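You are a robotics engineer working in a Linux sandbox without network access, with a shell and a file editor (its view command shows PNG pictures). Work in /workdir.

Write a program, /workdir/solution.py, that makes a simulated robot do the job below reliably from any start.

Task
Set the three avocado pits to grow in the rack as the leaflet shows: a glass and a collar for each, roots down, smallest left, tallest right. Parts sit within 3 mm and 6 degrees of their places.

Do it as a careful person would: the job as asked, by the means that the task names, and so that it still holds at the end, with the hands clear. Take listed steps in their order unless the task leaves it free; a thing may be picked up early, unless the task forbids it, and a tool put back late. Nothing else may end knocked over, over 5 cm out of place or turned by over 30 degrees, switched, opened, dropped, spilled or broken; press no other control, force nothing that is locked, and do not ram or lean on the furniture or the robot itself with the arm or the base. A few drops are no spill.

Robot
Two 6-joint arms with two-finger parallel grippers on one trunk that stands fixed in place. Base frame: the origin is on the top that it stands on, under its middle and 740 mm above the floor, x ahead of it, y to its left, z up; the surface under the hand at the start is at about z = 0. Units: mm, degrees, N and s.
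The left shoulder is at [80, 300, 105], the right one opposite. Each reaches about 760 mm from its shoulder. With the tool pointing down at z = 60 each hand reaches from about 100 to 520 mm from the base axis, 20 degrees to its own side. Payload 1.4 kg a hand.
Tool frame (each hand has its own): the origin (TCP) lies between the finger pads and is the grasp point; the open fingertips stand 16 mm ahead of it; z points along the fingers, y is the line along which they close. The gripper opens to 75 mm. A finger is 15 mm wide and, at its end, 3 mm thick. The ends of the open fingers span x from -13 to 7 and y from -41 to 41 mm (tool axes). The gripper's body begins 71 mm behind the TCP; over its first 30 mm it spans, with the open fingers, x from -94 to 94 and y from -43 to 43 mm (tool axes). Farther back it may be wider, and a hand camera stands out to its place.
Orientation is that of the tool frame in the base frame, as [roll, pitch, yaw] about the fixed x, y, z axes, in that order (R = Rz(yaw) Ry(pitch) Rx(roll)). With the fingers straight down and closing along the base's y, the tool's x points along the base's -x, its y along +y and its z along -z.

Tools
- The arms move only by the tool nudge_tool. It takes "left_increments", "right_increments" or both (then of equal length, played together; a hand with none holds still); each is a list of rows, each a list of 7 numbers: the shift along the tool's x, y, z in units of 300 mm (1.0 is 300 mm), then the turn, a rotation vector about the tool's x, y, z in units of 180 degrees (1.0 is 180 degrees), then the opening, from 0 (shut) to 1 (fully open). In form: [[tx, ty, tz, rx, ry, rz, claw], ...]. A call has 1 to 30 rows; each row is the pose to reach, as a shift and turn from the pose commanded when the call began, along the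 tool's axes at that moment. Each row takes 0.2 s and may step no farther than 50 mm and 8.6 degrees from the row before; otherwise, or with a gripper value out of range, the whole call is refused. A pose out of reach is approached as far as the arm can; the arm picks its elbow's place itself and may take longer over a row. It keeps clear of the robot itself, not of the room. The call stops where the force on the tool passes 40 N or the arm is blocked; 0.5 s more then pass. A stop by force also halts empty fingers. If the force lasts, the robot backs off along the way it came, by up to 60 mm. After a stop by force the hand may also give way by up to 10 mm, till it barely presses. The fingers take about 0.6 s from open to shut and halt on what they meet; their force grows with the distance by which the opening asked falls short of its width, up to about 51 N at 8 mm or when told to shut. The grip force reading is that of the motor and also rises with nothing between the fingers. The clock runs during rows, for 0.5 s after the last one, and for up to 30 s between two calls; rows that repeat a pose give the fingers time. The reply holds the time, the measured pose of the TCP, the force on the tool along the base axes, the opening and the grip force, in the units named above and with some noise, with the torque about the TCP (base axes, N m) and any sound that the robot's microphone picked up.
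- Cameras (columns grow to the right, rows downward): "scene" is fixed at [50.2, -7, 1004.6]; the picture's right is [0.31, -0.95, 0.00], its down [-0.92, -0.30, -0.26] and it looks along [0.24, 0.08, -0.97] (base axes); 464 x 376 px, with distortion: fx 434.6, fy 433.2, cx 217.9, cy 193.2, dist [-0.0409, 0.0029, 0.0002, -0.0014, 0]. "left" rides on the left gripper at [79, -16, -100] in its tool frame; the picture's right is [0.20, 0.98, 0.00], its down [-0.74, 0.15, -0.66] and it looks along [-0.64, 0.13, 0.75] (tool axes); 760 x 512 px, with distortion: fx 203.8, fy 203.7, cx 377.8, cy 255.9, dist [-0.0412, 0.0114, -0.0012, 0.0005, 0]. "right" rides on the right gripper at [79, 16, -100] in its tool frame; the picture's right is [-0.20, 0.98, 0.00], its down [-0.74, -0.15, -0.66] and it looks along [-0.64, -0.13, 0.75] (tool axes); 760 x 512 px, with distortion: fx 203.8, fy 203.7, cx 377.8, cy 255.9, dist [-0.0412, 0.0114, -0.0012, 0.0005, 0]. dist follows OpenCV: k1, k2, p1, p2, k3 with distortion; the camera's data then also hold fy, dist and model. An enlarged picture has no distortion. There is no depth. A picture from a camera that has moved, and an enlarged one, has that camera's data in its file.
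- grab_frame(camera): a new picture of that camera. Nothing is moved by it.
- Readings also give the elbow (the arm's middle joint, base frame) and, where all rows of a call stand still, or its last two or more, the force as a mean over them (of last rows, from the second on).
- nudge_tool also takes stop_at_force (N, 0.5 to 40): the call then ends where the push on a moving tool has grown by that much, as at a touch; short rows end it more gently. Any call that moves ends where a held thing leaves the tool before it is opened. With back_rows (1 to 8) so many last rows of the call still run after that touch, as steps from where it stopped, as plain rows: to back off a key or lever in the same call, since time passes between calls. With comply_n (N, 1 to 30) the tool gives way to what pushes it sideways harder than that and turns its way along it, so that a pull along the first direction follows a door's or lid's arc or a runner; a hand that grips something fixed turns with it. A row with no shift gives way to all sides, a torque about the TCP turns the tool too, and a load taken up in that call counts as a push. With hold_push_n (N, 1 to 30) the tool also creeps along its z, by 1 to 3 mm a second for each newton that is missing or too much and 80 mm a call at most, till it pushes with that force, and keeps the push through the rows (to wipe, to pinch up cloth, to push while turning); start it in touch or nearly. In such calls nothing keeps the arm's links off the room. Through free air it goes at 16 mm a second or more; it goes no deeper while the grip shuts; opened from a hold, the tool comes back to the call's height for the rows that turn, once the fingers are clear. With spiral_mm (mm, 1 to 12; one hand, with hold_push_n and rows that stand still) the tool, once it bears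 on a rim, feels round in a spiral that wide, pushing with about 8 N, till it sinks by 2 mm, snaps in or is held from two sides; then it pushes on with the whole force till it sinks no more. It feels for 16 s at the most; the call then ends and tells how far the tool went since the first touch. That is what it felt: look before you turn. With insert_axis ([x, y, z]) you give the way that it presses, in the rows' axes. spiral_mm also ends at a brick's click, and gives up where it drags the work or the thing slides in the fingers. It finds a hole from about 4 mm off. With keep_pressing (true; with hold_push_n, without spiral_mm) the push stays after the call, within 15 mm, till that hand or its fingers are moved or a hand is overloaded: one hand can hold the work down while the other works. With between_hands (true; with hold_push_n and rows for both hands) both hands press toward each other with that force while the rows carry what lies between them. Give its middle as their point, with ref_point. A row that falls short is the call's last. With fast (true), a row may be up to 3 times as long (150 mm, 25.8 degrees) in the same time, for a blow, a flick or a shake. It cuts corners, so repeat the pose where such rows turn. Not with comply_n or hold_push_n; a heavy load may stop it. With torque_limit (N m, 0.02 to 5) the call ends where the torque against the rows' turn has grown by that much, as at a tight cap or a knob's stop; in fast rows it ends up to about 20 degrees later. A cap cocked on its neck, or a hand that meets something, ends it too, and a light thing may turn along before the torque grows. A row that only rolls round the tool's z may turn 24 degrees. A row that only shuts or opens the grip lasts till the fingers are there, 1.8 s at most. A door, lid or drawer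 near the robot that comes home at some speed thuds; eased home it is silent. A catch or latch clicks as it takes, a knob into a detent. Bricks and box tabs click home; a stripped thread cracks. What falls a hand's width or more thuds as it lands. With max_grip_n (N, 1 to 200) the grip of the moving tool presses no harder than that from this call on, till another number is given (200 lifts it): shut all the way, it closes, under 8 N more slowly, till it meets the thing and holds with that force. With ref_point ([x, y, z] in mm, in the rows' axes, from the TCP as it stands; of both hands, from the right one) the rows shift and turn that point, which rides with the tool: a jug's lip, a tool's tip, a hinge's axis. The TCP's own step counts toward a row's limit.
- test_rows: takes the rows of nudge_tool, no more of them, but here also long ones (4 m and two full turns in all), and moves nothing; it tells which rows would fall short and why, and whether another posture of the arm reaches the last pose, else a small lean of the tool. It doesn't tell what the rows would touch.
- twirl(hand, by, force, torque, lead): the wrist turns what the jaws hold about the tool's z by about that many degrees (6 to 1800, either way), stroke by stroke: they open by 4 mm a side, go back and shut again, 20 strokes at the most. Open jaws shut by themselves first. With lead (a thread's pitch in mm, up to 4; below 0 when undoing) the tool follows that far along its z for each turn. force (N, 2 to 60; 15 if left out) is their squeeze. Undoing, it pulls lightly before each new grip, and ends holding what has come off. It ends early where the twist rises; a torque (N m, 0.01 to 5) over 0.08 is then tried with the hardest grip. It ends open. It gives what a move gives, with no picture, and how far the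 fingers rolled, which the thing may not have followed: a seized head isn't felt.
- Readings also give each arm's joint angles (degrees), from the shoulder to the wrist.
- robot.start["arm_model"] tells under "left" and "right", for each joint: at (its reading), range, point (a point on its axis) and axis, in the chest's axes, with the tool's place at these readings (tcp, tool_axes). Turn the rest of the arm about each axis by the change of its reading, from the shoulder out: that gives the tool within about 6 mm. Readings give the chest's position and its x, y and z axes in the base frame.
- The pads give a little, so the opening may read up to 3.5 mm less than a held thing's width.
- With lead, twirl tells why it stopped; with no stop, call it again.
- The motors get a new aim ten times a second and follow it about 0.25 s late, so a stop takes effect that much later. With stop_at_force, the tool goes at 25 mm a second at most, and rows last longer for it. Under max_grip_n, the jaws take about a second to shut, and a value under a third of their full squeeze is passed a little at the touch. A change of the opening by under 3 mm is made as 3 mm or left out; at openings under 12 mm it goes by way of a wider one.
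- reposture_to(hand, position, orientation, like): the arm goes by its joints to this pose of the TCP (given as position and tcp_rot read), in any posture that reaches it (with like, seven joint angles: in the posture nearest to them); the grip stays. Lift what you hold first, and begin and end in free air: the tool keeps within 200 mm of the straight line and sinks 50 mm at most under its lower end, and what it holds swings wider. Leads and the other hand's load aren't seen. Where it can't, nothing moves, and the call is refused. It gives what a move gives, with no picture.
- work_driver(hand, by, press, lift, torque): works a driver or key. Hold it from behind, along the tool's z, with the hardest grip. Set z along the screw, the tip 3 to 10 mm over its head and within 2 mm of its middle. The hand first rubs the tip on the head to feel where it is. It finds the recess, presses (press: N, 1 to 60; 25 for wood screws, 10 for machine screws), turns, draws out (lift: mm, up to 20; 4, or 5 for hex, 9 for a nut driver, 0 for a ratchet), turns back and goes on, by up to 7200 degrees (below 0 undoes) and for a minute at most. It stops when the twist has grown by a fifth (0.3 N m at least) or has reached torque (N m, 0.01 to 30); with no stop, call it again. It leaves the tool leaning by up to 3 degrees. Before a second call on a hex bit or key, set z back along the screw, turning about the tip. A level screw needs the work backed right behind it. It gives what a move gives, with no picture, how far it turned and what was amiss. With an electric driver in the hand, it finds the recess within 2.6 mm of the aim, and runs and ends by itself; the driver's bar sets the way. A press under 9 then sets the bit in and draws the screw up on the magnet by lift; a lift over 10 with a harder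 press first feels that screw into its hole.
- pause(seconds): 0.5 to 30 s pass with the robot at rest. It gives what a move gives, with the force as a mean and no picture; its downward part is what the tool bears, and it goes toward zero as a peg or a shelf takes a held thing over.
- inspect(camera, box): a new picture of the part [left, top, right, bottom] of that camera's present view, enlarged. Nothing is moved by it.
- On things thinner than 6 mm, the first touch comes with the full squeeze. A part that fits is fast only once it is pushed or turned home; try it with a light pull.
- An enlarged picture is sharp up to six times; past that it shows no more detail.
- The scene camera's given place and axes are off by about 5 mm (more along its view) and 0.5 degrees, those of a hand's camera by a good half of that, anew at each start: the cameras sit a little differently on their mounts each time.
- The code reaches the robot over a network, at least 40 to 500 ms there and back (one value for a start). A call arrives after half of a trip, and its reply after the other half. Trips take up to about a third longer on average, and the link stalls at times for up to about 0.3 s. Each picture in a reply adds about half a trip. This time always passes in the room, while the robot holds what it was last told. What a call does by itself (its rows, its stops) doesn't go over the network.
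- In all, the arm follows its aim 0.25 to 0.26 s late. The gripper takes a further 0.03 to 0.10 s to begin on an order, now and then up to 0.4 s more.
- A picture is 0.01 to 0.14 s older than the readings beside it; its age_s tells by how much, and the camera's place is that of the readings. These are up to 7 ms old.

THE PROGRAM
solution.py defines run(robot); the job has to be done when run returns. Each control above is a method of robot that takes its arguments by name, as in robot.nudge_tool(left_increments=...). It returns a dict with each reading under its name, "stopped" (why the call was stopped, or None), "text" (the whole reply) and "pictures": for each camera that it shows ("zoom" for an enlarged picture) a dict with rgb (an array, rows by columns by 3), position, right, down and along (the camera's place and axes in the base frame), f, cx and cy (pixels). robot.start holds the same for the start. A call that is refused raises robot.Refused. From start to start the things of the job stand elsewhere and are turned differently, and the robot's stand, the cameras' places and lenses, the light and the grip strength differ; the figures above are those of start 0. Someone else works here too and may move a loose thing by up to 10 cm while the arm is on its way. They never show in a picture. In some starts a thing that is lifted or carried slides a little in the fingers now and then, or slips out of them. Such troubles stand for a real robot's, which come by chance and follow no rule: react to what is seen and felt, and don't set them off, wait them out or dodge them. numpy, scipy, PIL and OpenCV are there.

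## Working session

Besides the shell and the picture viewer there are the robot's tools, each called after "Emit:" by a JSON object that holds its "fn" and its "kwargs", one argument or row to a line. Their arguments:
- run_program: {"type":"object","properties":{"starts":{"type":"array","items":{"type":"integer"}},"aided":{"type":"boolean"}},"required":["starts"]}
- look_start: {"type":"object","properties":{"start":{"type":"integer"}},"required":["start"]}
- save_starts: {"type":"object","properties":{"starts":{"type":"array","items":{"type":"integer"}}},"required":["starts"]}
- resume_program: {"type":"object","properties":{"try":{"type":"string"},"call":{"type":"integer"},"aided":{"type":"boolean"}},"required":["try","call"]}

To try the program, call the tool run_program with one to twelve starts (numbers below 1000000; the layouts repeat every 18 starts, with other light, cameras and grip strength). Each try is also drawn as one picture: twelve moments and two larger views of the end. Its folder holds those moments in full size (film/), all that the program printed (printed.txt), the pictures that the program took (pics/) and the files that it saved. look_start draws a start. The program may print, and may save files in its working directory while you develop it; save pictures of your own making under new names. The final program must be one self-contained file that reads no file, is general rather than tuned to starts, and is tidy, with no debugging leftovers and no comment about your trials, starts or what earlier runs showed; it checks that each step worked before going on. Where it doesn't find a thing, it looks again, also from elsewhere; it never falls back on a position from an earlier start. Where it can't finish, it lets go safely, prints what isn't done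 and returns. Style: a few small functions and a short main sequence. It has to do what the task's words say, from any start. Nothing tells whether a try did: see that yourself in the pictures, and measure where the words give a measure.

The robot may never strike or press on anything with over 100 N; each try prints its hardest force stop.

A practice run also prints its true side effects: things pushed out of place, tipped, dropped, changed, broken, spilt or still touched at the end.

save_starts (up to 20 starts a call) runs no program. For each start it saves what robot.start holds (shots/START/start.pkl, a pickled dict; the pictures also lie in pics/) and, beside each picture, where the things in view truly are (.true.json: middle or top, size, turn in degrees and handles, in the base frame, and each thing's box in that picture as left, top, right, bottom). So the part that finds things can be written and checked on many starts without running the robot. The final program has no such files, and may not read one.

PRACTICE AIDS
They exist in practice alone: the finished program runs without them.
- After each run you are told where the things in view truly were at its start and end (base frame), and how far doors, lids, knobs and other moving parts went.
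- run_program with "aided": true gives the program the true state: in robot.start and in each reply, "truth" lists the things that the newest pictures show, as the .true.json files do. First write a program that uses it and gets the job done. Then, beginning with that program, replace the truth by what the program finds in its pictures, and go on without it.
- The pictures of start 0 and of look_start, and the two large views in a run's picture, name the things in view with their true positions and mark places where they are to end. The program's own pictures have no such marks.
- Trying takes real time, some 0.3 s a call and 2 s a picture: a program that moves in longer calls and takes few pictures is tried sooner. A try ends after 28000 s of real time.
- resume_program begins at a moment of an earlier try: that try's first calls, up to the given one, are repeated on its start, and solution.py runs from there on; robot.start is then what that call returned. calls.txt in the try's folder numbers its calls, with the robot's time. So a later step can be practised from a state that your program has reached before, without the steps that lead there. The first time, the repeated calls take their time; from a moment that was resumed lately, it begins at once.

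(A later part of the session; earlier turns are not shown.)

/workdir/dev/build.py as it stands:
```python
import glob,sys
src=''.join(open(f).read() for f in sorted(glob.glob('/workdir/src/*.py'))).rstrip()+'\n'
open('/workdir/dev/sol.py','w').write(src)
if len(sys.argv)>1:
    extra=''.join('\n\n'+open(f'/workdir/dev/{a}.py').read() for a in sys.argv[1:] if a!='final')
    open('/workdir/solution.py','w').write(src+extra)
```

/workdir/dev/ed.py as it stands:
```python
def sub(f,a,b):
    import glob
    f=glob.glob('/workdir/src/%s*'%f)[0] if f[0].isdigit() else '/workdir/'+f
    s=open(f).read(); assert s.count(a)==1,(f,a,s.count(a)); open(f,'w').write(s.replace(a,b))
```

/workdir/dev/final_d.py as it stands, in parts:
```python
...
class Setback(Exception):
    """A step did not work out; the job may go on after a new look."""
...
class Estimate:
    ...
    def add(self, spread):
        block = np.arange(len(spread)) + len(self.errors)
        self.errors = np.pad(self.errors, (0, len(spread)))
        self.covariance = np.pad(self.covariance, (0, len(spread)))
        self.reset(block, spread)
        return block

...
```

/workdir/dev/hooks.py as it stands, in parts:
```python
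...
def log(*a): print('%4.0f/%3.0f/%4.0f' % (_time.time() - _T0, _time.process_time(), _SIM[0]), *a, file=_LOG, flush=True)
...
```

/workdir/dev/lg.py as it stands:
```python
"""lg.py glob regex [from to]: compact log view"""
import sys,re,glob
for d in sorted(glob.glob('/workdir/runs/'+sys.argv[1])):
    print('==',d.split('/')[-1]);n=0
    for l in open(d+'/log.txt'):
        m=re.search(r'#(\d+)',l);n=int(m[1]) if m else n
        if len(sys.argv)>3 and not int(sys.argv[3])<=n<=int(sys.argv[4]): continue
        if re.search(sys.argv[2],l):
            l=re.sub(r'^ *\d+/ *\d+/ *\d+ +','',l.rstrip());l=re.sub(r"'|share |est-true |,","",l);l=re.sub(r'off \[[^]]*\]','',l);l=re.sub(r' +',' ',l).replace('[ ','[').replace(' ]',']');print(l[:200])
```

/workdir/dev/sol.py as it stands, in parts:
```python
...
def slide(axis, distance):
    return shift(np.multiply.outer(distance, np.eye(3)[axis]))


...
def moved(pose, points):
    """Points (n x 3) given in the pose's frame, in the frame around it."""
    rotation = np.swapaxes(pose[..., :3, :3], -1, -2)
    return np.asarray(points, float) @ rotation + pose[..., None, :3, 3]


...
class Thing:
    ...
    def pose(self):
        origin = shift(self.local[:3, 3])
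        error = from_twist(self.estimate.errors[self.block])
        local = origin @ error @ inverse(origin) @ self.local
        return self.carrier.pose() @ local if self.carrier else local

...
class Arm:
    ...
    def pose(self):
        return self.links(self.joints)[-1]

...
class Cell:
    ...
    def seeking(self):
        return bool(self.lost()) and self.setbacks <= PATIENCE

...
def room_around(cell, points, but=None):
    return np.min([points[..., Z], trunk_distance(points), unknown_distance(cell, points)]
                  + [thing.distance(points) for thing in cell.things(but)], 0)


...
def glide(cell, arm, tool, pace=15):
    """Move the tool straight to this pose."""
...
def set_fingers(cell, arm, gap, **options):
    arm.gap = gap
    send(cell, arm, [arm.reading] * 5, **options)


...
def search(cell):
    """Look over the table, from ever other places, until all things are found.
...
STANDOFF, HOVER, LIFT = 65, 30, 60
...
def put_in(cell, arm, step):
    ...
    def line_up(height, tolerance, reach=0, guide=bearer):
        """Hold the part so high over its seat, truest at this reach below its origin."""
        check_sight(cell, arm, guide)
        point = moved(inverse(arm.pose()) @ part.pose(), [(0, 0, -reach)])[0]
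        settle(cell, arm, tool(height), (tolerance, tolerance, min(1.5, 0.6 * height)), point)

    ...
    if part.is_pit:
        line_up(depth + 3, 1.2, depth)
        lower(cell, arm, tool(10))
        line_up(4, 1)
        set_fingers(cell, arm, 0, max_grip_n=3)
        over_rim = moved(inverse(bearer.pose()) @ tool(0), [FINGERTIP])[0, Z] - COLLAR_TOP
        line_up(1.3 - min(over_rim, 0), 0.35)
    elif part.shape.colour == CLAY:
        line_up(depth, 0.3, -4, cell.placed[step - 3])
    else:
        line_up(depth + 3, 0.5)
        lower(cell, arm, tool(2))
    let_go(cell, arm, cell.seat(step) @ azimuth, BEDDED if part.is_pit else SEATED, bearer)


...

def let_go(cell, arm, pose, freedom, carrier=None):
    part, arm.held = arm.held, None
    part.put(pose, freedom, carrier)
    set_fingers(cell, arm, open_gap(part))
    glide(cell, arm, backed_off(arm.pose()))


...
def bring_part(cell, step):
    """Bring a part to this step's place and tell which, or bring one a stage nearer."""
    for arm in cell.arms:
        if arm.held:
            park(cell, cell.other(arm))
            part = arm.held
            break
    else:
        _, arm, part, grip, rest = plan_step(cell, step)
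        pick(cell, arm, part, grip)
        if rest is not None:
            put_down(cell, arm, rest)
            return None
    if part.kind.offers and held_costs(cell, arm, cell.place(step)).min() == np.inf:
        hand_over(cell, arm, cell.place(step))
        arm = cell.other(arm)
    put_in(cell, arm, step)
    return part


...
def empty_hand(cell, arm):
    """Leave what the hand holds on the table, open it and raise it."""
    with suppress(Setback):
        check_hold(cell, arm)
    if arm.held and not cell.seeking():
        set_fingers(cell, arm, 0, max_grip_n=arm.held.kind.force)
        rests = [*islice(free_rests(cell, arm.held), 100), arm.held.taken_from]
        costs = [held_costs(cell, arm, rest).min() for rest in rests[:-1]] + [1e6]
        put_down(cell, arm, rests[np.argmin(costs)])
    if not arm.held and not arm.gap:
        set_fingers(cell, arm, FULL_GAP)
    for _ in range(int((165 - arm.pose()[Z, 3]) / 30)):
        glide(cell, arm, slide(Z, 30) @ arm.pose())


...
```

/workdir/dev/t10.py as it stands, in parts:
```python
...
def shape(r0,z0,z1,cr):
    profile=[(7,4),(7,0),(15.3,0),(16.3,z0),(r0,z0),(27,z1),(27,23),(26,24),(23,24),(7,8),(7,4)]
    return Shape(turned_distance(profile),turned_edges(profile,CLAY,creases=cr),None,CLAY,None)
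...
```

```bash
cd /workdir/dev; python3 build.py; cp sol.py final_d.py; python3 lg.py '056_*' 'CHECK.*pit|END|SETBACK|heard' | cut -c1-210
```

```text
== 056_start30006
CHECK #429 split pit True [1.4 -0.3 -0.1] [-0.8 -1.4 -0.] tilt 1.7/3
CHECK #488 budding pit True [-0.2 -0.7 0.1] [-0.5 -0.9 0.3] tilt 3.2/3
CHECK #537 leafy pit True [0.2 -0.2 0.] [-0.8 -0.4 -0.5] tilt 3.2/3
END [(tall 0) (pit c 0) (tall 0) (pit c 0) (tall 0) (pit c 0) (split 3) (buddi 3) (leafy 3)]
== 056_start30007
CHECK #383 split pit True [1. -0. 0.3] [-5.3 -1. 0.3] tilt 2.7/3
CHECK #459 budding pit True [-0.2 1.3 0.3] [-5.5 -1.8 0.3] tilt 2.4/3
CHECK #533 leafy pit True [-0.4 -0.5 0.3] [-5.1 -2.7 -0.4] tilt 1.4/2
END [(tall 0) (pit c 0) (tall 0) (pit c 0) (tall 0) (pit c 0) (buddi 3) (leafy 2) (split 3)]
== 056_start30008
SETBACK #303 the leafy pit isnt where it was
CHECK #384 split pit True [-0.4 -1.4 0.4] [1.4 6.3 0.1] tilt 1.2/4
CHECK #443 budding pit True [-1.2 -0.6 0.2] [1.1 5.1 -0.1] tilt 3.5/4
CHECK #541 leafy pit True [-0.6 1.4 0.5] [1.5 4.7 -0.5] tilt 0.4/1
END [(tall 0) (pit c 0) (tall 0) (pit c 0) (tall 0) (pit c 0) (split 4) (buddi 4) (leafy 1)]
== 056_start30010
SETBACK #228 the left arm fell short: stopped in row 5 (left hand): the held thing left the tool; the commanded pose is now the measured one
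SETBACK #228 the collar isnt in the fingers
CHECK #462 split pit False [-0.2 -0. 0.2] [1.9 -5.4 0.2] tilt 6.6/7
SETBACK #462 the split pit doesnt sit in its place
CHECK #511 split pit True [-0.2 -0.1 0.3] [1.9 -6. 0.3] tilt 1.5/1
CHECK #561 budding pit True [0.2 -0.1 0.4] [2.5 -5.5 0.5] tilt 1.3/1
CHECK #640 leafy pit True [0.9 -0.8 0.2] [2.8 -4.9 -0.3] tilt 1.5/2
END [(tall 0) (pit c 0) (tall 0) (pit c 0) (tall 0) (pit c 0) (split 1) (buddi 1) (leafy 2)]
== 056_start30011
CHECK #382 split pit True [0.9 -0.1 0.3] [3.3 -9.6 0.5] tilt 1.6/3
CHECK #487 budding pit False [-0. 0.2 -0.1] [2. -9.6 -0.] tilt 7.0/6
SETBACK #487 the budding pit doesnt sit in its place
CHECK #540 budding pit True [0.1 0.2 0.1] [1.9 -9. 0.2] tilt 4.1/4
CHECK #617 leafy pit True [-1.2 0.3 0.2] [2.7 -9.6 -0.5] tilt 0.8/0
END [(tall 0) (pit c 0) (tall 0) (pit c 0) (tall 0) (pit c 0) (split 3) (buddi 4) (leafy 0)]
== 056_start30012
CHECK #368 split pit False [0.1 -0.2 0.2] [4.8 4.6 0.3] tilt 4.2/5
SETBACK #368 the split pit doesnt sit in its place
CHECK #425 split pit True [0. -0.2 0.] [4.4 4.8 0.1] tilt 1.4/2
CHECK #495 budding pit False [0.3 0.3 -0.1] [4.7 2.3 -0.] tilt 6.5/6
SETBACK #495 the budding pit doesnt sit in its place
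CHECK #554 budding pit True [0.2 0.1 0.1] [4.3 2.8 0.1] tilt 0.4/0
CHECK #614 leafy pit True [0.6 1.5 0.3] [4.6 1.2 -0.4] tilt 2.8/2
END [(tall 0) (pit c 0) (tall 0) (pit c 0) (tall 0) (pit c 0) (split 3) (buddi 0) (leafy 2)]
== 056_start30013
SETBACK #196 the right arm fell short: something is in the way
CHECK #398 split pit True [0.3 -0.9 0.5] [3.1 -10.8 0.2] tilt 1.8/3
CHECK #485 budding pit True [0.3 0.8 0.3] [3.2 -10. -0.1] tilt 4.5/4
CHECK #562 leafy pit False [1. 1.2 0.4] [3.6 -10.2 -0.7] tilt 4.5/4
SETBACK #562 the leafy pit doesnt sit in its place
CHECK #610 leafy pit True [0.9 0.9 0.5] [3.7 -9.9 -0.6] tilt 1.3/1
END [(tall 0) (pit c 0) (tall 0) (pit c 0) (tall 0) (pit c 0) (split 3) (buddi 4) (leafy 1)]
== 056_start30014
CHECK #434 split pit True [-1.1 0.4 -0.] [2.8 4.6 0.2] tilt 2.3/4
CHECK #517 budding pit True [0.6 -0.1 0.2] [2.9 3.4 0.5] tilt 1.1/1
CHECK #577 leafy pit True [-0.3 0.5 0.2] [3.1 2.9 -0.1] tilt 1.1/2
END [(tall 0) (pit c 0) (tall 0) (pit c 0) (tall 0) (pit c 0) (split 4) (buddi 1) (leafy 2)]
== 056_start30015
CHECK #404 split pit True [-0.2 0.3 0.3] [-4.9 -4. 0.3] tilt 2.2/1
CHECK #485 budding pit True [-0.3 0.2 0.3] [-5.7 -4.7 0.4] tilt 1.9/2
CHECK #529 leafy pit True [0.7 1. 0.2] [-5.4 -4.5 -0.3] tilt 0.9/1
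END [(tall 0) (pit c 0) (tall 0) (pit c 0) (tall 0) (pit c 0) (split 1) (buddi 2) (leafy 1)]
== 056_start30019
SETBACK #81 the left arm fell short: stopped in row 5 (left hand): the held thing left the tool; the commanded pose is now the measured one
SETBACK #81 the glass isnt in the fingers
SETBACK #260 the collar isnt where it was
CHECK #479 split pit True [1.1 0.4 0.1] [2.4 3.5 0.2] tilt 1.4/1
CHECK #526 budding pit True [-0.2 0.6 -0.] [2.4 3.4 0.] tilt 1.7/2
CHECK #590 leafy pit True [-0.4 1.6 0.3] [3.4 3.9 -0.5] tilt 1.6/1
END [(tall 0) (pit c 0) (tall 0) (pit c 0) (tall 0) (pit c 0) (split 1) (buddi 2) (leafy 1)]
== 056_start30021
CHECK #361 split pit True [-1.4 -0.4 0.] [1. 0.8 0.3] tilt 2.3/3
CHECK #411 budding pit True [-0.1 -0.9 0.1] [0. 2.1 0.3] tilt 2.4/2
CHECK #458 leafy pit True [0.3 -0.8 0.2] [0.4 4.6 -0.4] tilt 2.1/2
END [(tall 0) (pit c 0) (tall 0) (pit c 0) (tall 0) (pit c 0) (split 3) (buddi 2) (leafy 2)]
== 056_start30027
SETBACK #300 the right arm fell short: stopped in row 6 (right hand): the held thing left the tool; the commanded pose is now the measured one
SETBACK #300 the collar isnt in the fingers
CHECK #417 split pit True [0. 0.3 0.1] [-2.9 -2.6 0.3] tilt 1.9/3
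CHECK #505 budding pit True [-0.2 -0.1 0.1] [-2.7 -2.8 0.2] tilt 1.2/1
CHECK #594 leafy pit True [-0.9 0. 0.2] [-2.5 -2.5 -0.3] tilt 0.9/1
END [(tall 0) (pit c 0) (tall 0) (pit c 0) (tall 0) (pit c 0) (split 3) (buddi 1) (leafy 1)]
```

```bash
cd /workdir/dev; cat > ts.py <<'EOF'
import glob,re,numpy as np,collections
D=collections.defaultdict(list)
for f in sorted(glob.glob('/workdir/runs/0[3-9]*/log.txt')):
    for l in open(f):
        m=re.search(r'CHECK #\d+ (\w+) pit (True|False).*tilt ([\d.]+)/(\d+)',l)
        if m: D[m[1]].append((m[2]=='True',float(m[3]),int(m[4]),f.split('/')[3]))
for k,v in D.items():
    a=np.array([x[:3] for x in v],float); ok=a[:,0]>0
    print(k,len(a),'accepted truth hist',np.bincount(a[ok,2].astype(int)),'true-est mean %.2f sd %.2f'%((a[:,2]-a[:,1])[a[:,2]<10].mean(),(a[:,2]-a[:,1])[a[:,2]<10].std()))
    for lo in (0,2,3,3.5,4,4.5):
        hi={0:2,2:3}.get(lo,lo+.5); m=(a[:,1]>=lo)&(a[:,1]<hi); print('   est',lo,hi,'acc',np.bincount(a[m&ok,2].astype(int),minlength=8),'rej',np.bincount(a[m&~ok,2].astype(int),minlength=8))
    print('  ',[x for x in v if x[0] and x[2]>=6])
EOF
python3 ts.py; python3 lg.py 056_start30013 . 186 199 | cut -c1-190
```

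```text
split 97 accepted truth hist [ 4 31 20 16  8] true-est mean 0.14 sd 1.12
   est 0 2 acc [ 4 19  8  9  2  0  0  0] rej [0 0 0 0 0 0 0 0]
   est 2 3 acc [ 0 11 10  6  3  0  0  0] rej [0 0 0 0 0 0 0 0]
   est 3 3.5 acc [0 1 1 1 2 0 0 0] rej [0 0 0 0 0 0 0 0]
   est 3.5 4.0 acc [0 0 1 0 1 0 0 0] rej [0 0 0 0 0 0 0 0]
   est 4 4.5 acc [0 0 0 0 0 0 0 0] rej [0 0 0 0 1 2 0 0]
   est 4.5 5.0 acc [0 0 0 0 0 0 0 0] rej [0 0 0 1 0 0 0 0]
   []
budding 83 accepted truth hist [ 4 19 23 11  4] true-est mean 0.06 sd 0.52
   est 0 2 acc [ 4 18 18  0  0  0  0  0] rej [0 0 0 0 0 0 0 0]
   est 2 3 acc [0 1 5 7 0 0 0 0] rej [0 0 0 0 0 0 0 0]
   est 3 3.5 acc [0 0 0 3 0 0 0 0] rej [0 0 0 0 0 0 0 0]
   est 3.5 4.0 acc [0 0 0 1 1 0 0 0] rej [0 0 0 0 0 0 0 0]
   est 4 4.5 acc [0 0 0 0 1 0 0 0] rej [0 0 0 0 0 0 0 0]
   est 4.5 5.0 acc [0 0 0 0 2 0 0 0] rej [0 0 0 0 0 2 0 0]
   []
leafy 87 accepted truth hist [ 6 24 19 12  6  1] true-est mean 0.07 sd 0.50
   est 0 2 acc [ 6 24 15  1  0  0  0  0] rej [0 0 0 0 0 0 0 0]
   est 2 3 acc [0 0 4 7 0 0 0 0] rej [0 0 0 0 0 0 0 0]
   est 3 3.5 acc [0 0 0 4 1 0 0 0] rej [0 0 0 0 0 0 0 0]
   est 3.5 4.0 acc [0 0 0 0 0 0 0 0] rej [0 0 0 0 0 0 0 0]
   est 4 4.5 acc [0 0 0 0 4 1 0 0] rej [0 0 0 0 0 0 0 0]
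   est 4.5 5.0 acc [0 0 0 0 1 0 0 0] rej [0 0 0 0 1 0 0 0]
   []
== 056_start30013
#186 r glide 2 at [335.2 -216.3 141.9] err [-0. -0.1 -0.7] F [-0.4 -0.2 -0.9] gap 51.5
#187 l glass1 [0.84 0.83 0.87] n 122 [3.8 -10.7 0.2] tilt 0.3/0
#187 l collar4 [1.00] n 72 [2.3 -9.8 3.3] tilt 2.5/3
#188 r glass1 [0.89] n 124 [3.7 -10.6 0.2] tilt 0.2/0
#188 r collar4 [0.94] n 96 [1.6 -10.6 1.1] tilt 2.2/3
#189 s glass1 [0.00] n 0 [3.7 -10.5 0.2] tilt 0.2/0
#189 s collar4 [0.00] n 0 [1.6 -10.6 1.1] tilt 2.2/3
#190 r glide 2 at [340.2 -214.6 138.8] err [3. 0.8 0.9] F [-1.6 -0.9 0.2] gap 51.5
#191 r glide 2 at [338.4 -214.6 138.9] err [0.3 0.5 0.8] F [-1.3 -0.8 -0.1] gap 51.5
#192 r glide 2 at [338.8 -215.2 138.6] err [1.2 -0.1 0.4] F [-1.6 -0.7 2.3] gap 51.5
#193 r glide 2 at [338.4 -214.3 138.9] err [0.7 1. 0.8] F [0.5 -0.7 4.5] gap 51.5
#194 r glide 2 at [338.5 -215.1 138.5] err [0.8 -0.1 0.3] F [-0.9 -0.6 4.6] gap 51.5
#195 r glide 2 at [338.4 -214.3 138.5] err [0.8 1. 0.5] F [0.8 -0.3 5.] gap 51.5
#196 r glide 2 at [339.4 -213.7 138.3] err [1.8 1.3 0.3] F [-1.1 -1.3 5.8] gap 51.5
SETBACK #196 the right arm fell short: something is in the way
#197 r empty_hand 5 at [339.4 -213.7 138.3] err [0. 0. 0.] F [-1.7 -0.4 5.6] gap 51.5 {max_grip_n: 30}
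#198 r travel 8 at [445.8 -285.8 57.6] err [-12.5 -2.9 -9.2] F [0.6 0.3 0.3] gap 51.5
#199 l collar4 [0.99] n 59 [2.2 -11.8 1.7] tilt 1.9/2
```

```bash
cd /workdir/dev; python3 - <<'EOF'
from ed import sub
sub('80','''    if arm.held and not cell.seeking():
        set_fingers(cell, arm, 0, max_grip_n=arm.held.kind.force)
''','''    if arm.held:
        lift_clear(cell, arm)
    if arm.held and not cell.seeking():
''')
sub('80','''def let_go(''','''def lift_clear(cell, arm):
    """Grip the held part firmly, and raise it straight out of whatever it is in or on."""
    part, balls = arm.held, arm.held.shape.balls
    for lift in slide(Z, np.arange(0, part.kind.depth + HOVER, 5)):
        room = room_around(cell, moved(lift @ part.pose(), balls[:, :3]), part) - balls[:, 3]
        if room.min() > 15:
            break
    set_fingers(cell, arm, 0, max_grip_n=part.kind.force)
    glide(cell, arm, lift @ arm.pose())


def let_go(''')
sub('80','line_up(depth, 0.3, -4,','line_up(depth + 1, 0.3, -4,')
EOF
cat cs.py; python3 cs.py '05[45]_*' | tail -12
```

```text
import glob,sys,numpy as np
np.set_printoptions(precision=2,suppress=True,linewidth=160)
R=[l.split('CC #')[1].split() for d in sorted(glob.glob('/workdir/runs/'+sys.argv[1])) for l in open(d+'/log.txt') if 'CC #' in l]
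V=np.array([r[2:] for r in R],float);N=np.array([r[1] for r in R]);ok=np.abs(V[:,8:]).max(1)<5;V,N=V[ok],N[ok]
for n in sorted(set(N)):
    v=V[N==n];r=np.hypot(*v[:,4:6].T)
    print(n,len(v),'h,t',v[:,:2].mean(0),'before sd',v[:,2:4].std(0),'after mean',v[:,4:6].mean(0),'sd',v[:,4:6].std(0),'shift sd',(v[:,4:6]-v[:,2:4]).std(0),'r quantiles',np.quantile(r,[.25,.5,.75,.9,1]),'truth E|d| %.2f'%np.abs(v[:,8:]).mean())
e,t=V[:,6:8].ravel(),V[:,8:].ravel();print('slope truth~est',(e@t)/(e@e))
for a,b in((0,.15),(.15,.3),(.3,.5),(.5,.75),(.75,9)): m=(abs(e)>=a)&(abs(e)<b);print(a,b,m.sum(),'E|t| %.2f signed %.2f'%(abs(t[m]).mean(),(t*np.sign(e))[m].mean()))
A 17 h,t [2.21 0.2 ] before sd [0.62 0.4 ] after mean [0.14 0.  ] sd [0.39 0.37] shift sd [0.35 0.5 ] r quantiles [0.47 0.52 0.62 0.7  0.81] truth E|d| 0.32
B 26 h,t [8.96 0.18] before sd [0.21 0.13] after mean [0.21 0.  ] sd [0.35 0.43] shift sd [0.43 0.45] r quantiles [0.3  0.57 0.76 0.86 0.99] truth E|d| 0.23
C 18 h,t [2.32 0.17] before sd [0.36 0.38] after mean [ 0.1  -0.06] sd [0.26 0.47] shift sd [0.27 0.59] r quantiles [0.47 0.53 0.62 0.69 0.91] truth E|d| 0.42
D 16 h,t [8.89 0.19] before sd [0.16 0.12] after mean [0.06 0.12] sd [0.38 0.5 ] shift sd [0.35 0.5 ] r quantiles [0.27 0.55 0.74 0.97 1.22] truth E|d| 0.38
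slope truth~est 0.8221048145927377
0 0.15 35 E|t| 0.17 signed 0.11
0.15 0.3 47 E|t| 0.15 signed 0.15
0.3 0.5 29 E|t| 0.62 signed 0.62
0.5 0.75 35 E|t| 0.46 signed 0.46
0.75 9 8 E|t| 0.38 signed 0.38
```

```bash
cd /workdir; cat > dev/sab3.py <<'EOF'
# dev only: one forced setback per step just before letting go
_let_go = let_go; _DONE = set()
def let_go(cell, arm, pose, freedom, carrier=None):
    k = len(cell.placed)
    if carrier: log('REL #%d' % _N[0], arm.held.name, (arm.held.pose() - pose)[:3, 3])
    if carrier and k not in _DONE and k > 1:
        _DONE.add(k); raise Setback('forced')
    _let_go(cell, arm, pose, freedom, carrier)
EOF
python3 dev/build.py hooks sab3
```

```text
(no output)
```

Emit:
{"fn": "run_program", "kwargs": {
  "starts": [30016,30017,30018,30020,30022,30023],
  "aided": true
}}

```text
start 30016: the program ran to its end; ended at 1340 s after 827 calls; force stops 0; side effects: none; picture: runs/057_start30016/film.png
truly, at the start (base frame, mm): sprouting rack middle [289.0, 98.0, 41.0], turned -169.0 degrees; tall glass middle [390.0, 235.0, 45.0], turned -58.0 degrees; pit collar middle [232.0, 244.0, 12.0], turned -132.0 degrees; tall glass middle [473.0, 149.0, 45.0], turned -152.0 degrees; pit collar middle [208.0, 331.0, 12.0], turned 93.0 degrees; tall glass middle [472.0, 215.0, 45.0], turned 90.0 degrees; pit collar middle [317.0, 263.0, 12.0], turned -91.0 degrees; split avocado pit middle [214.0, -225.0, 17.0], turned 8.0 degrees; budding avocado pit middle [131.0, -87.0, 17.0], turned -5.0 degrees; leafy avocado pit middle [423.0, -112.0, 17.0], turned 56.0 degrees; red cup middle [342.0, 424.0, 23.0], turned -90.0 degrees; cup lid middle [432.0, 420.0, 11.0], turned -90.0 degrees; cup lid middle [252.0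, 416.0, 11.0], turned -90.0 degrees; purple cup middle [432.0, 513.0, 23.0], turned -90.0 degrees; white cup middle [342.0, 513.0, 23.0], turned -90.0 degrees; cup lid middle [252.0, 509.0, 11.0], turned -90.0 degrees
truly, at the end (base frame, mm): sprouting rack middle [289.0, 98.0, 41.0], turned -169.0 degrees; tall glass middle [365.0, 114.0, 65.0], turned -78.0 degrees; pit collar middle [289.0, 98.0, 113.0], turned -152.0 degrees; tall glass middle [212.0, 83.0, 65.0], turned 170.0 degrees; pit collar middle [212.0, 82.0, 113.0], turned -26.0 degrees; tall glass middle [289.0, 98.0, 65.0], turned 104.0 degrees; pit collar middle [365.0, 114.0, 113.0], turned -147.0 degrees; split avocado pit middle [365.0, 114.0, 120.0], turned -96.0 degrees; budding avocado pit middle [289.0, 98.0, 123.0], turned 127.0 degrees; leafy avocado pit middle [212.0, 83.0, 141.0], turned 120.0 degrees; cup lid middle [252.0, 416.0, 11.0], turned -90.0 degrees; red cup middle [342.0, 424.0, 23.0], turned -90.0 degrees; pit nursery leaflet middle [621.0, 57.0, 133.0], turned -93.0 degrees; cup lid middle [252.0, 509.0, 11.0], turned -90.0 degrees; cup lid middle [432.0, 420.0, 11.0], turned -90.0 degrees; white cup middle [342.0, 513.0, 23.0], turned -90.0 degrees
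Setback: forced.
Setback: forced.
Setback: forced.
Setback: forced.
Setback: the collar isn't where it was.
Setback: forced.
Setback: the split pit isn't where it was.
Setback: forced.
Setback: forced.
All parts are in place.

start 30017: the program ran to its end; ended at 1203 s after 918 calls; force stops 0; side effects: none; picture: runs/057_start30017/film.png
truly, at the start (base frame, mm): sprouting rack middle [257.0, 57.0, 41.0], turned -159.0 degrees; tall glass middle [303.0, 250.0, 45.0], turned -152.0 degrees; pit collar middle [153.0, 226.0, 12.0], turned 162.0 degrees; tall glass middle [400.0, 194.0, 45.0], turned -89.0 degrees; pit collar middle [219.0, 324.0, 12.0], turned 175.0 degrees; tall glass middle [493.0, 296.0, 45.0], turned 125.0 degrees; pit collar middle [386.0, 308.0, 12.0], turned -15.0 degrees; split avocado pit middle [261.0, -241.0, 17.0], turned 14.0 degrees; budding avocado pit middle [148.0, -199.0, 17.0], turned 43.0 degrees; leafy avocado pit middle [449.0, -109.0, 17.0], turned 39.0 degrees; red cup middle [342.0, 424.0, 23.0], turned -90.0 degrees; cup lid middle [432.0, 420.0, 11.0], turned -90.0 degrees; cup lid middle [252.0, 416.0, 11.0], turned -90.0 degrees; purple cup middle [432.0, 513.0, 23.0], turned -90.0 degrees; white cup middle [342.0, 513.0, 23.0], turned -90.0 degrees; cup lid middle [252.0, 509.0, 11.0], turned -90.0 degrees
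truly, at the end (base frame, mm): sprouting rack middle [257.0, 57.0, 41.0], turned -159.0 degrees; tall glass middle [257.0, 57.0, 65.0], turned -179.0 degrees; pit collar middle [185.0, 29.0, 113.0], turned 26.0 degrees; tall glass middle [185.0, 28.0, 65.0], turned -138.0 degrees; pit collar middle [256.0, 57.0, 113.0], turned -149.0 degrees; tall glass middle [331.0, 85.0, 65.0], turned 76.0 degrees; pit collar middle [330.0, 85.0, 113.0], turned -71.0 degrees; split avocado pit middle [330.0, 85.0, 120.0], turned 82.0 degrees; budding avocado pit middle [256.0, 57.0, 123.0], turned 128.0 degrees; leafy avocado pit middle [185.0, 29.0, 141.0], turned 65.0 degrees; cup lid middle [252.0, 416.0, 11.0], turned -90.0 degrees; pit nursery leaflet middle [621.0, 14.0, 133.0], turned -93.0 degrees; red cup middle [342.0, 424.0, 23.0], turned -90.0 degrees
Setback: forced.
Setback: forced.
Setback: forced.
Setback: the collar isn't where it was.
Setback: forced.
Setback: forced.
Setback: forced.
Setback: forced.
All parts are in place.

start 30018: the program ran to its end; ended at 1187 s after 868 calls; force stops 0; side effects: nursery glass0 broken; picture: runs/057_start30018/film.png
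truly, at the start (base frame, mm): sprouting rack middle [328.0, 22.0, 41.0], turned 163.0 degrees; tall glass middle [366.0, 198.0, 45.0], turned 25.0 degrees; pit collar middle [127.0, 140.0, 12.0], turned -133.0 degrees; tall glass middle [437.0, 231.0, 45.0], turned 46.0 degrees; pit collar middle [221.0, 184.0, 12.0], turned -17.0 degrees; tall glass middle [493.0, 338.0, 45.0], turned -104.0 degrees; pit collar middle [314.0, 331.0, 12.0], turned -112.0 degrees; split avocado pit middle [342.0, -154.0, 17.0], turned 49.0 degrees; budding avocado pit middle [172.0, -146.0, 17.0], turned 22.0 degrees; leafy avocado pit middle [423.0, -241.0, 17.0], turned 51.0 degrees; red cup middle [342.0, 424.0, 23.0], turned -90.0 degrees; cup lid middle [432.0, 420.0, 11.0], turned -90.0 degrees; cup lid middle [252.0, 416.0, 11.0], turned -90.0 degrees; purple cup middle [432.0, 513.0, 23.0], turned -90.0 degrees; white cup middle [342.0, 513.0, 23.0], turned -90.0 degrees; cup lid middle [252.0, 509.0, 11.0], turned -90.0 degrees
truly, at the end (base frame, mm): sprouting rack middle [333.0, 18.0, 41.0], turned 163.0 degrees; pit collar middle [18.0, -101.0, 12.0], turned 27.0 degrees; tall glass middle [408.0, -5.0, 65.0], turned -162.0 degrees; pit collar middle [259.0, 39.0, 113.0], turned -28.0 degrees; budding avocado pit middle [463.0, -344.0, 18.0], turned 81.0 degrees; leafy avocado pit middle [423.0, -241.0, 17.0], turned 5.0 degrees
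Setback: forced.
Setback: the left arm fell short: stopped in row 5 (left hand): the held thing left the tool; the commanded pose is now the measured one.
Setback: forced.
Setback: forced.
Setback: forced.
Setback: forced.
Setback: the split pit doesn't sit in its place.
Setback: the split pit doesn't sit in its place.
Setback: the split pit doesn't sit in its place.
Setback: the split pit doesn't sit in its place.
Not in place: split pit, budding pit, leafy pit, a glass that broke

start 30020: the program ran to its end; ended at 1380 s after 998 calls; force stops 0; side effects: none; picture: runs/057_start30020/film.png
truly, at the start (base frame, mm): sprouting rack middle [289.0, 7.0, 41.0], turned -78.0 degrees; tall glass middle [346.0, 203.0, 45.0], turned -74.0 degrees; pit collar middle [98.0, 117.0, 12.0], turned 80.0 degrees; tall glass middle [435.0, 110.0, 45.0], turned -166.0 degrees; pit collar middle [247.0, 261.0, 12.0], turned -115.0 degrees; tall glass middle [444.0, 255.0, 45.0], turned -83.0 degrees; pit collar middle [362.0, 309.0, 12.0], turned -89.0 degrees; split avocado pit middle [289.0, -218.0, 17.0], turned 48.0 degrees; budding avocado pit middle [129.0, -152.0, 17.0], turned -3.0 degrees; leafy avocado pit middle [418.0, -188.0, 17.0], turned 39.0 degrees; red cup middle [342.0, 424.0, 23.0], turned -90.0 degrees; cup lid middle [432.0, 420.0, 11.0], turned -90.0 degrees; cup lid middle [252.0, 416.0, 11.0], turned -90.0 degrees; purple cup middle [432.0, 513.0, 23.0], turned -90.0 degrees; white cup middle [342.0, 513.0, 23.0], turned -90.0 degrees; cup lid middle [252.0, 509.0, 11.0], turned -90.0 degrees
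truly, at the end (base frame, mm): sprouting rack middle [217.0, -54.0, 41.0], turned -75.0 degrees; tall glass middle [196.0, 21.0, 65.0], turned -113.0 degrees; pit collar middle [218.0, -54.0, 113.0], turned -7.0 degrees; tall glass middle [237.0, -129.0, 65.0], turned 178.0 degrees; pit collar middle [237.0, -130.0, 113.0], turned 121.0 degrees; tall glass middle [217.0, -54.0, 65.0], turned -177.0 degrees; pit collar middle [195.0, 21.0, 113.0], turned 146.0 degrees; split avocado pit middle [195.0, 21.0, 120.0], turned 74.0 degrees; budding avocado pit middle [218.0, -54.0, 123.0], turned -167.0 degrees; leafy avocado pit middle [237.0, -130.0, 141.0], turned 40.0 degrees; cup lid middle [252.0, 416.0, 11.0], turned -90.0 degrees; red cup middle [342.0, 424.0, 23.0], turned -90.0 degrees; pit nursery leaflet middle [587.0, -39.0, 133.0], turned -93.0 degrees; cup lid middle [432.0, 420.0, 11.0], turned -90.0 degrees
Setback: the rack isn't where it was.
Setback: forced.
Setback: forced.
Setback: the left arm fell short: stopped in row 5 (left hand): the held thing left the tool; the commanded pose is now the measured one.
Setback: the left arm fell short: stopped in row 5 (left hand): the held thing left the tool; the commanded pose is now the measured one.
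Setback: forced.
Setback: forced.
Setback: forced.
Setback: forced.
Setback: forced.
All parts are in place.

start 30022: the program ran to its end; ended at 941 s after 830 calls; force stops 0; side effects: none; picture: runs/057_start30022/film.png
truly, at the start (base frame, mm): sprouting rack middle [363.0, -4.0, 41.0], turned 20.0 degrees; tall glass middle [330.0, 236.0, 45.0], turned -100.0 degrees; pit collar middle [259.0, 182.0, 12.0], turned -97.0 degrees; tall glass middle [389.0, 223.0, 45.0], turned -92.0 degrees; pit collar middle [243.0, 331.0, 12.0], turned -140.0 degrees; tall glass middle [486.0, 330.0, 45.0], turned 112.0 degrees; pit collar middle [338.0, 316.0, 12.0], turned -132.0 degrees; split avocado pit middle [335.0, -223.0, 17.0], turned 52.0 degrees; budding avocado pit middle [119.0, -107.0, 17.0], turned 49.0 degrees; leafy avocado pit middle [456.0, -261.0, 17.0], turned 50.0 degrees; red cup middle [342.0, 424.0, 23.0], turned -90.0 degrees; cup lid middle [432.0, 420.0, 11.0], turned -90.0 degrees; cup lid middle [252.0, 416.0, 11.0], turned -90.0 degrees; purple cup middle [432.0, 513.0, 23.0], turned -90.0 degrees; white cup middle [342.0, 513.0, 23.0], turned -90.0 degrees; cup lid middle [252.0, 509.0, 11.0], turned -90.0 degrees
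truly, at the end (base frame, mm): sprouting rack middle [363.0, -4.0, 41.0], turned 20.0 degrees; tall glass middle [362.0, -4.0, 65.0], turned -157.0 degrees; pit collar middle [290.0, -30.0, 113.0], turned -84.0 degrees; tall glass middle [435.0, 23.0, 65.0], turned -86.0 degrees; pit collar middle [436.0, 23.0, 113.0], turned 121.0 degrees; tall glass middle [290.0, -30.0, 65.0], turned 39.0 degrees; pit collar middle [363.0, -4.0, 113.0], turned 166.0 degrees; split avocado pit middle [291.0, -30.0, 120.0], turned 106.0 degrees; budding avocado pit middle [364.0, -4.0, 123.0], turned 80.0 degrees; leafy avocado pit middle [436.0, 23.0, 141.0], turned 81.0 degrees; cup lid middle [252.0, 416.0, 11.0], turned -90.0 degrees; red cup middle [342.0, 424.0, 23.0], turned -90.0 degrees; cup lid middle [432.0, 420.0, 11.0], turned -90.0 degrees; cup lid middle [252.0, 509.0, 11.0], turned -90.0 degrees; white cup middle [342.0, 513.0, 23.0], turned -90.0 degrees; pit nursery leaflet middle [642.0, 42.0, 133.0], turned -90.0 degrees
Setback: forced.
Setback: forced.
Setback: forced.
Setback: forced.
Setback: forced.
Setback: forced.
Setback: forced.
All parts are in place.

start 30023: the program ran to its end; ended at 1232 s after 866 calls; force stops 0; side effects: none; picture: runs/057_start30023/film.png
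truly, at the start (base frame, mm): sprouting rack middle [287.0, -28.0, 41.0], turned -86.0 degrees; tall glass middle [398.0, 63.0, 45.0], turned -11.0 degrees; pit collar middle [140.0, 36.0, 12.0], turned -158.0 degrees; tall glass middle [327.0, 206.0, 45.0], turned 164.0 degrees; pit collar middle [163.0, 178.0, 12.0], turned -65.0 degrees; tall glass middle [418.0, 251.0, 45.0], turned -157.0 degrees; pit collar middle [298.0, 286.0, 12.0], turned -102.0 degrees; split avocado pit middle [249.0, -216.0, 17.0], turned -8.0 degrees; budding avocado pit middle [158.0, -217.0, 17.0], turned -8.0 degrees; leafy avocado pit middle [357.0, -270.0, 17.0], turned 41.0 degrees; cup lid middle [382.0, 370.0, 11.0], turned -90.0 degrees; red cup middle [292.0, 374.0, 23.0], turned -90.0 degrees; purple cup middle [382.0, 463.0, 23.0], turned -90.0 degrees; white cup middle [292.0, 463.0, 23.0], turned -90.0 degrees; cup lid middle [202.0, 366.0, 11.0], turned -90.0 degrees; yellow cup middle [382.0, 552.0, 23.0], turned -90.0 degrees
truly, at the end (base frame, mm): sprouting rack middle [287.0, -28.0, 41.0], turned -86.0 degrees; tall glass middle [292.0, -106.0, 65.0], turned -22.0 degrees; pit collar middle [286.0, -28.0, 113.0], turned 138.0 degrees; tall glass middle [282.0, 49.0, 65.0], turned 139.0 degrees; pit collar middle [293.0, -105.0, 113.0], turned -113.0 degrees; tall glass middle [287.0, -28.0, 65.0], turned 164.0 degrees; pit collar middle [282.0, 49.0, 113.0], turned -98.0 degrees; split avocado pit middle [282.0, 49.0, 120.0], turned 39.0 degrees; budding avocado pit middle [286.0, -28.0, 123.0], turned 109.0 degrees; leafy avocado pit middle [293.0, -105.0, 141.0], turned 51.0 degrees; red cup middle [292.0, 374.0, 23.0], turned -90.0 degrees; pit nursery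 leaflet middle [575.0, -21.0, 133.0], turned -85.0 degrees; cup lid middle [382.0, 370.0, 11.0], turned -90.0 degrees
Setback: forced.
Setback: forced.
Setback: forced.
Setback: forced.
Setback: forced.
Setback: forced.
Setback: forced.
All parts are in place.
```

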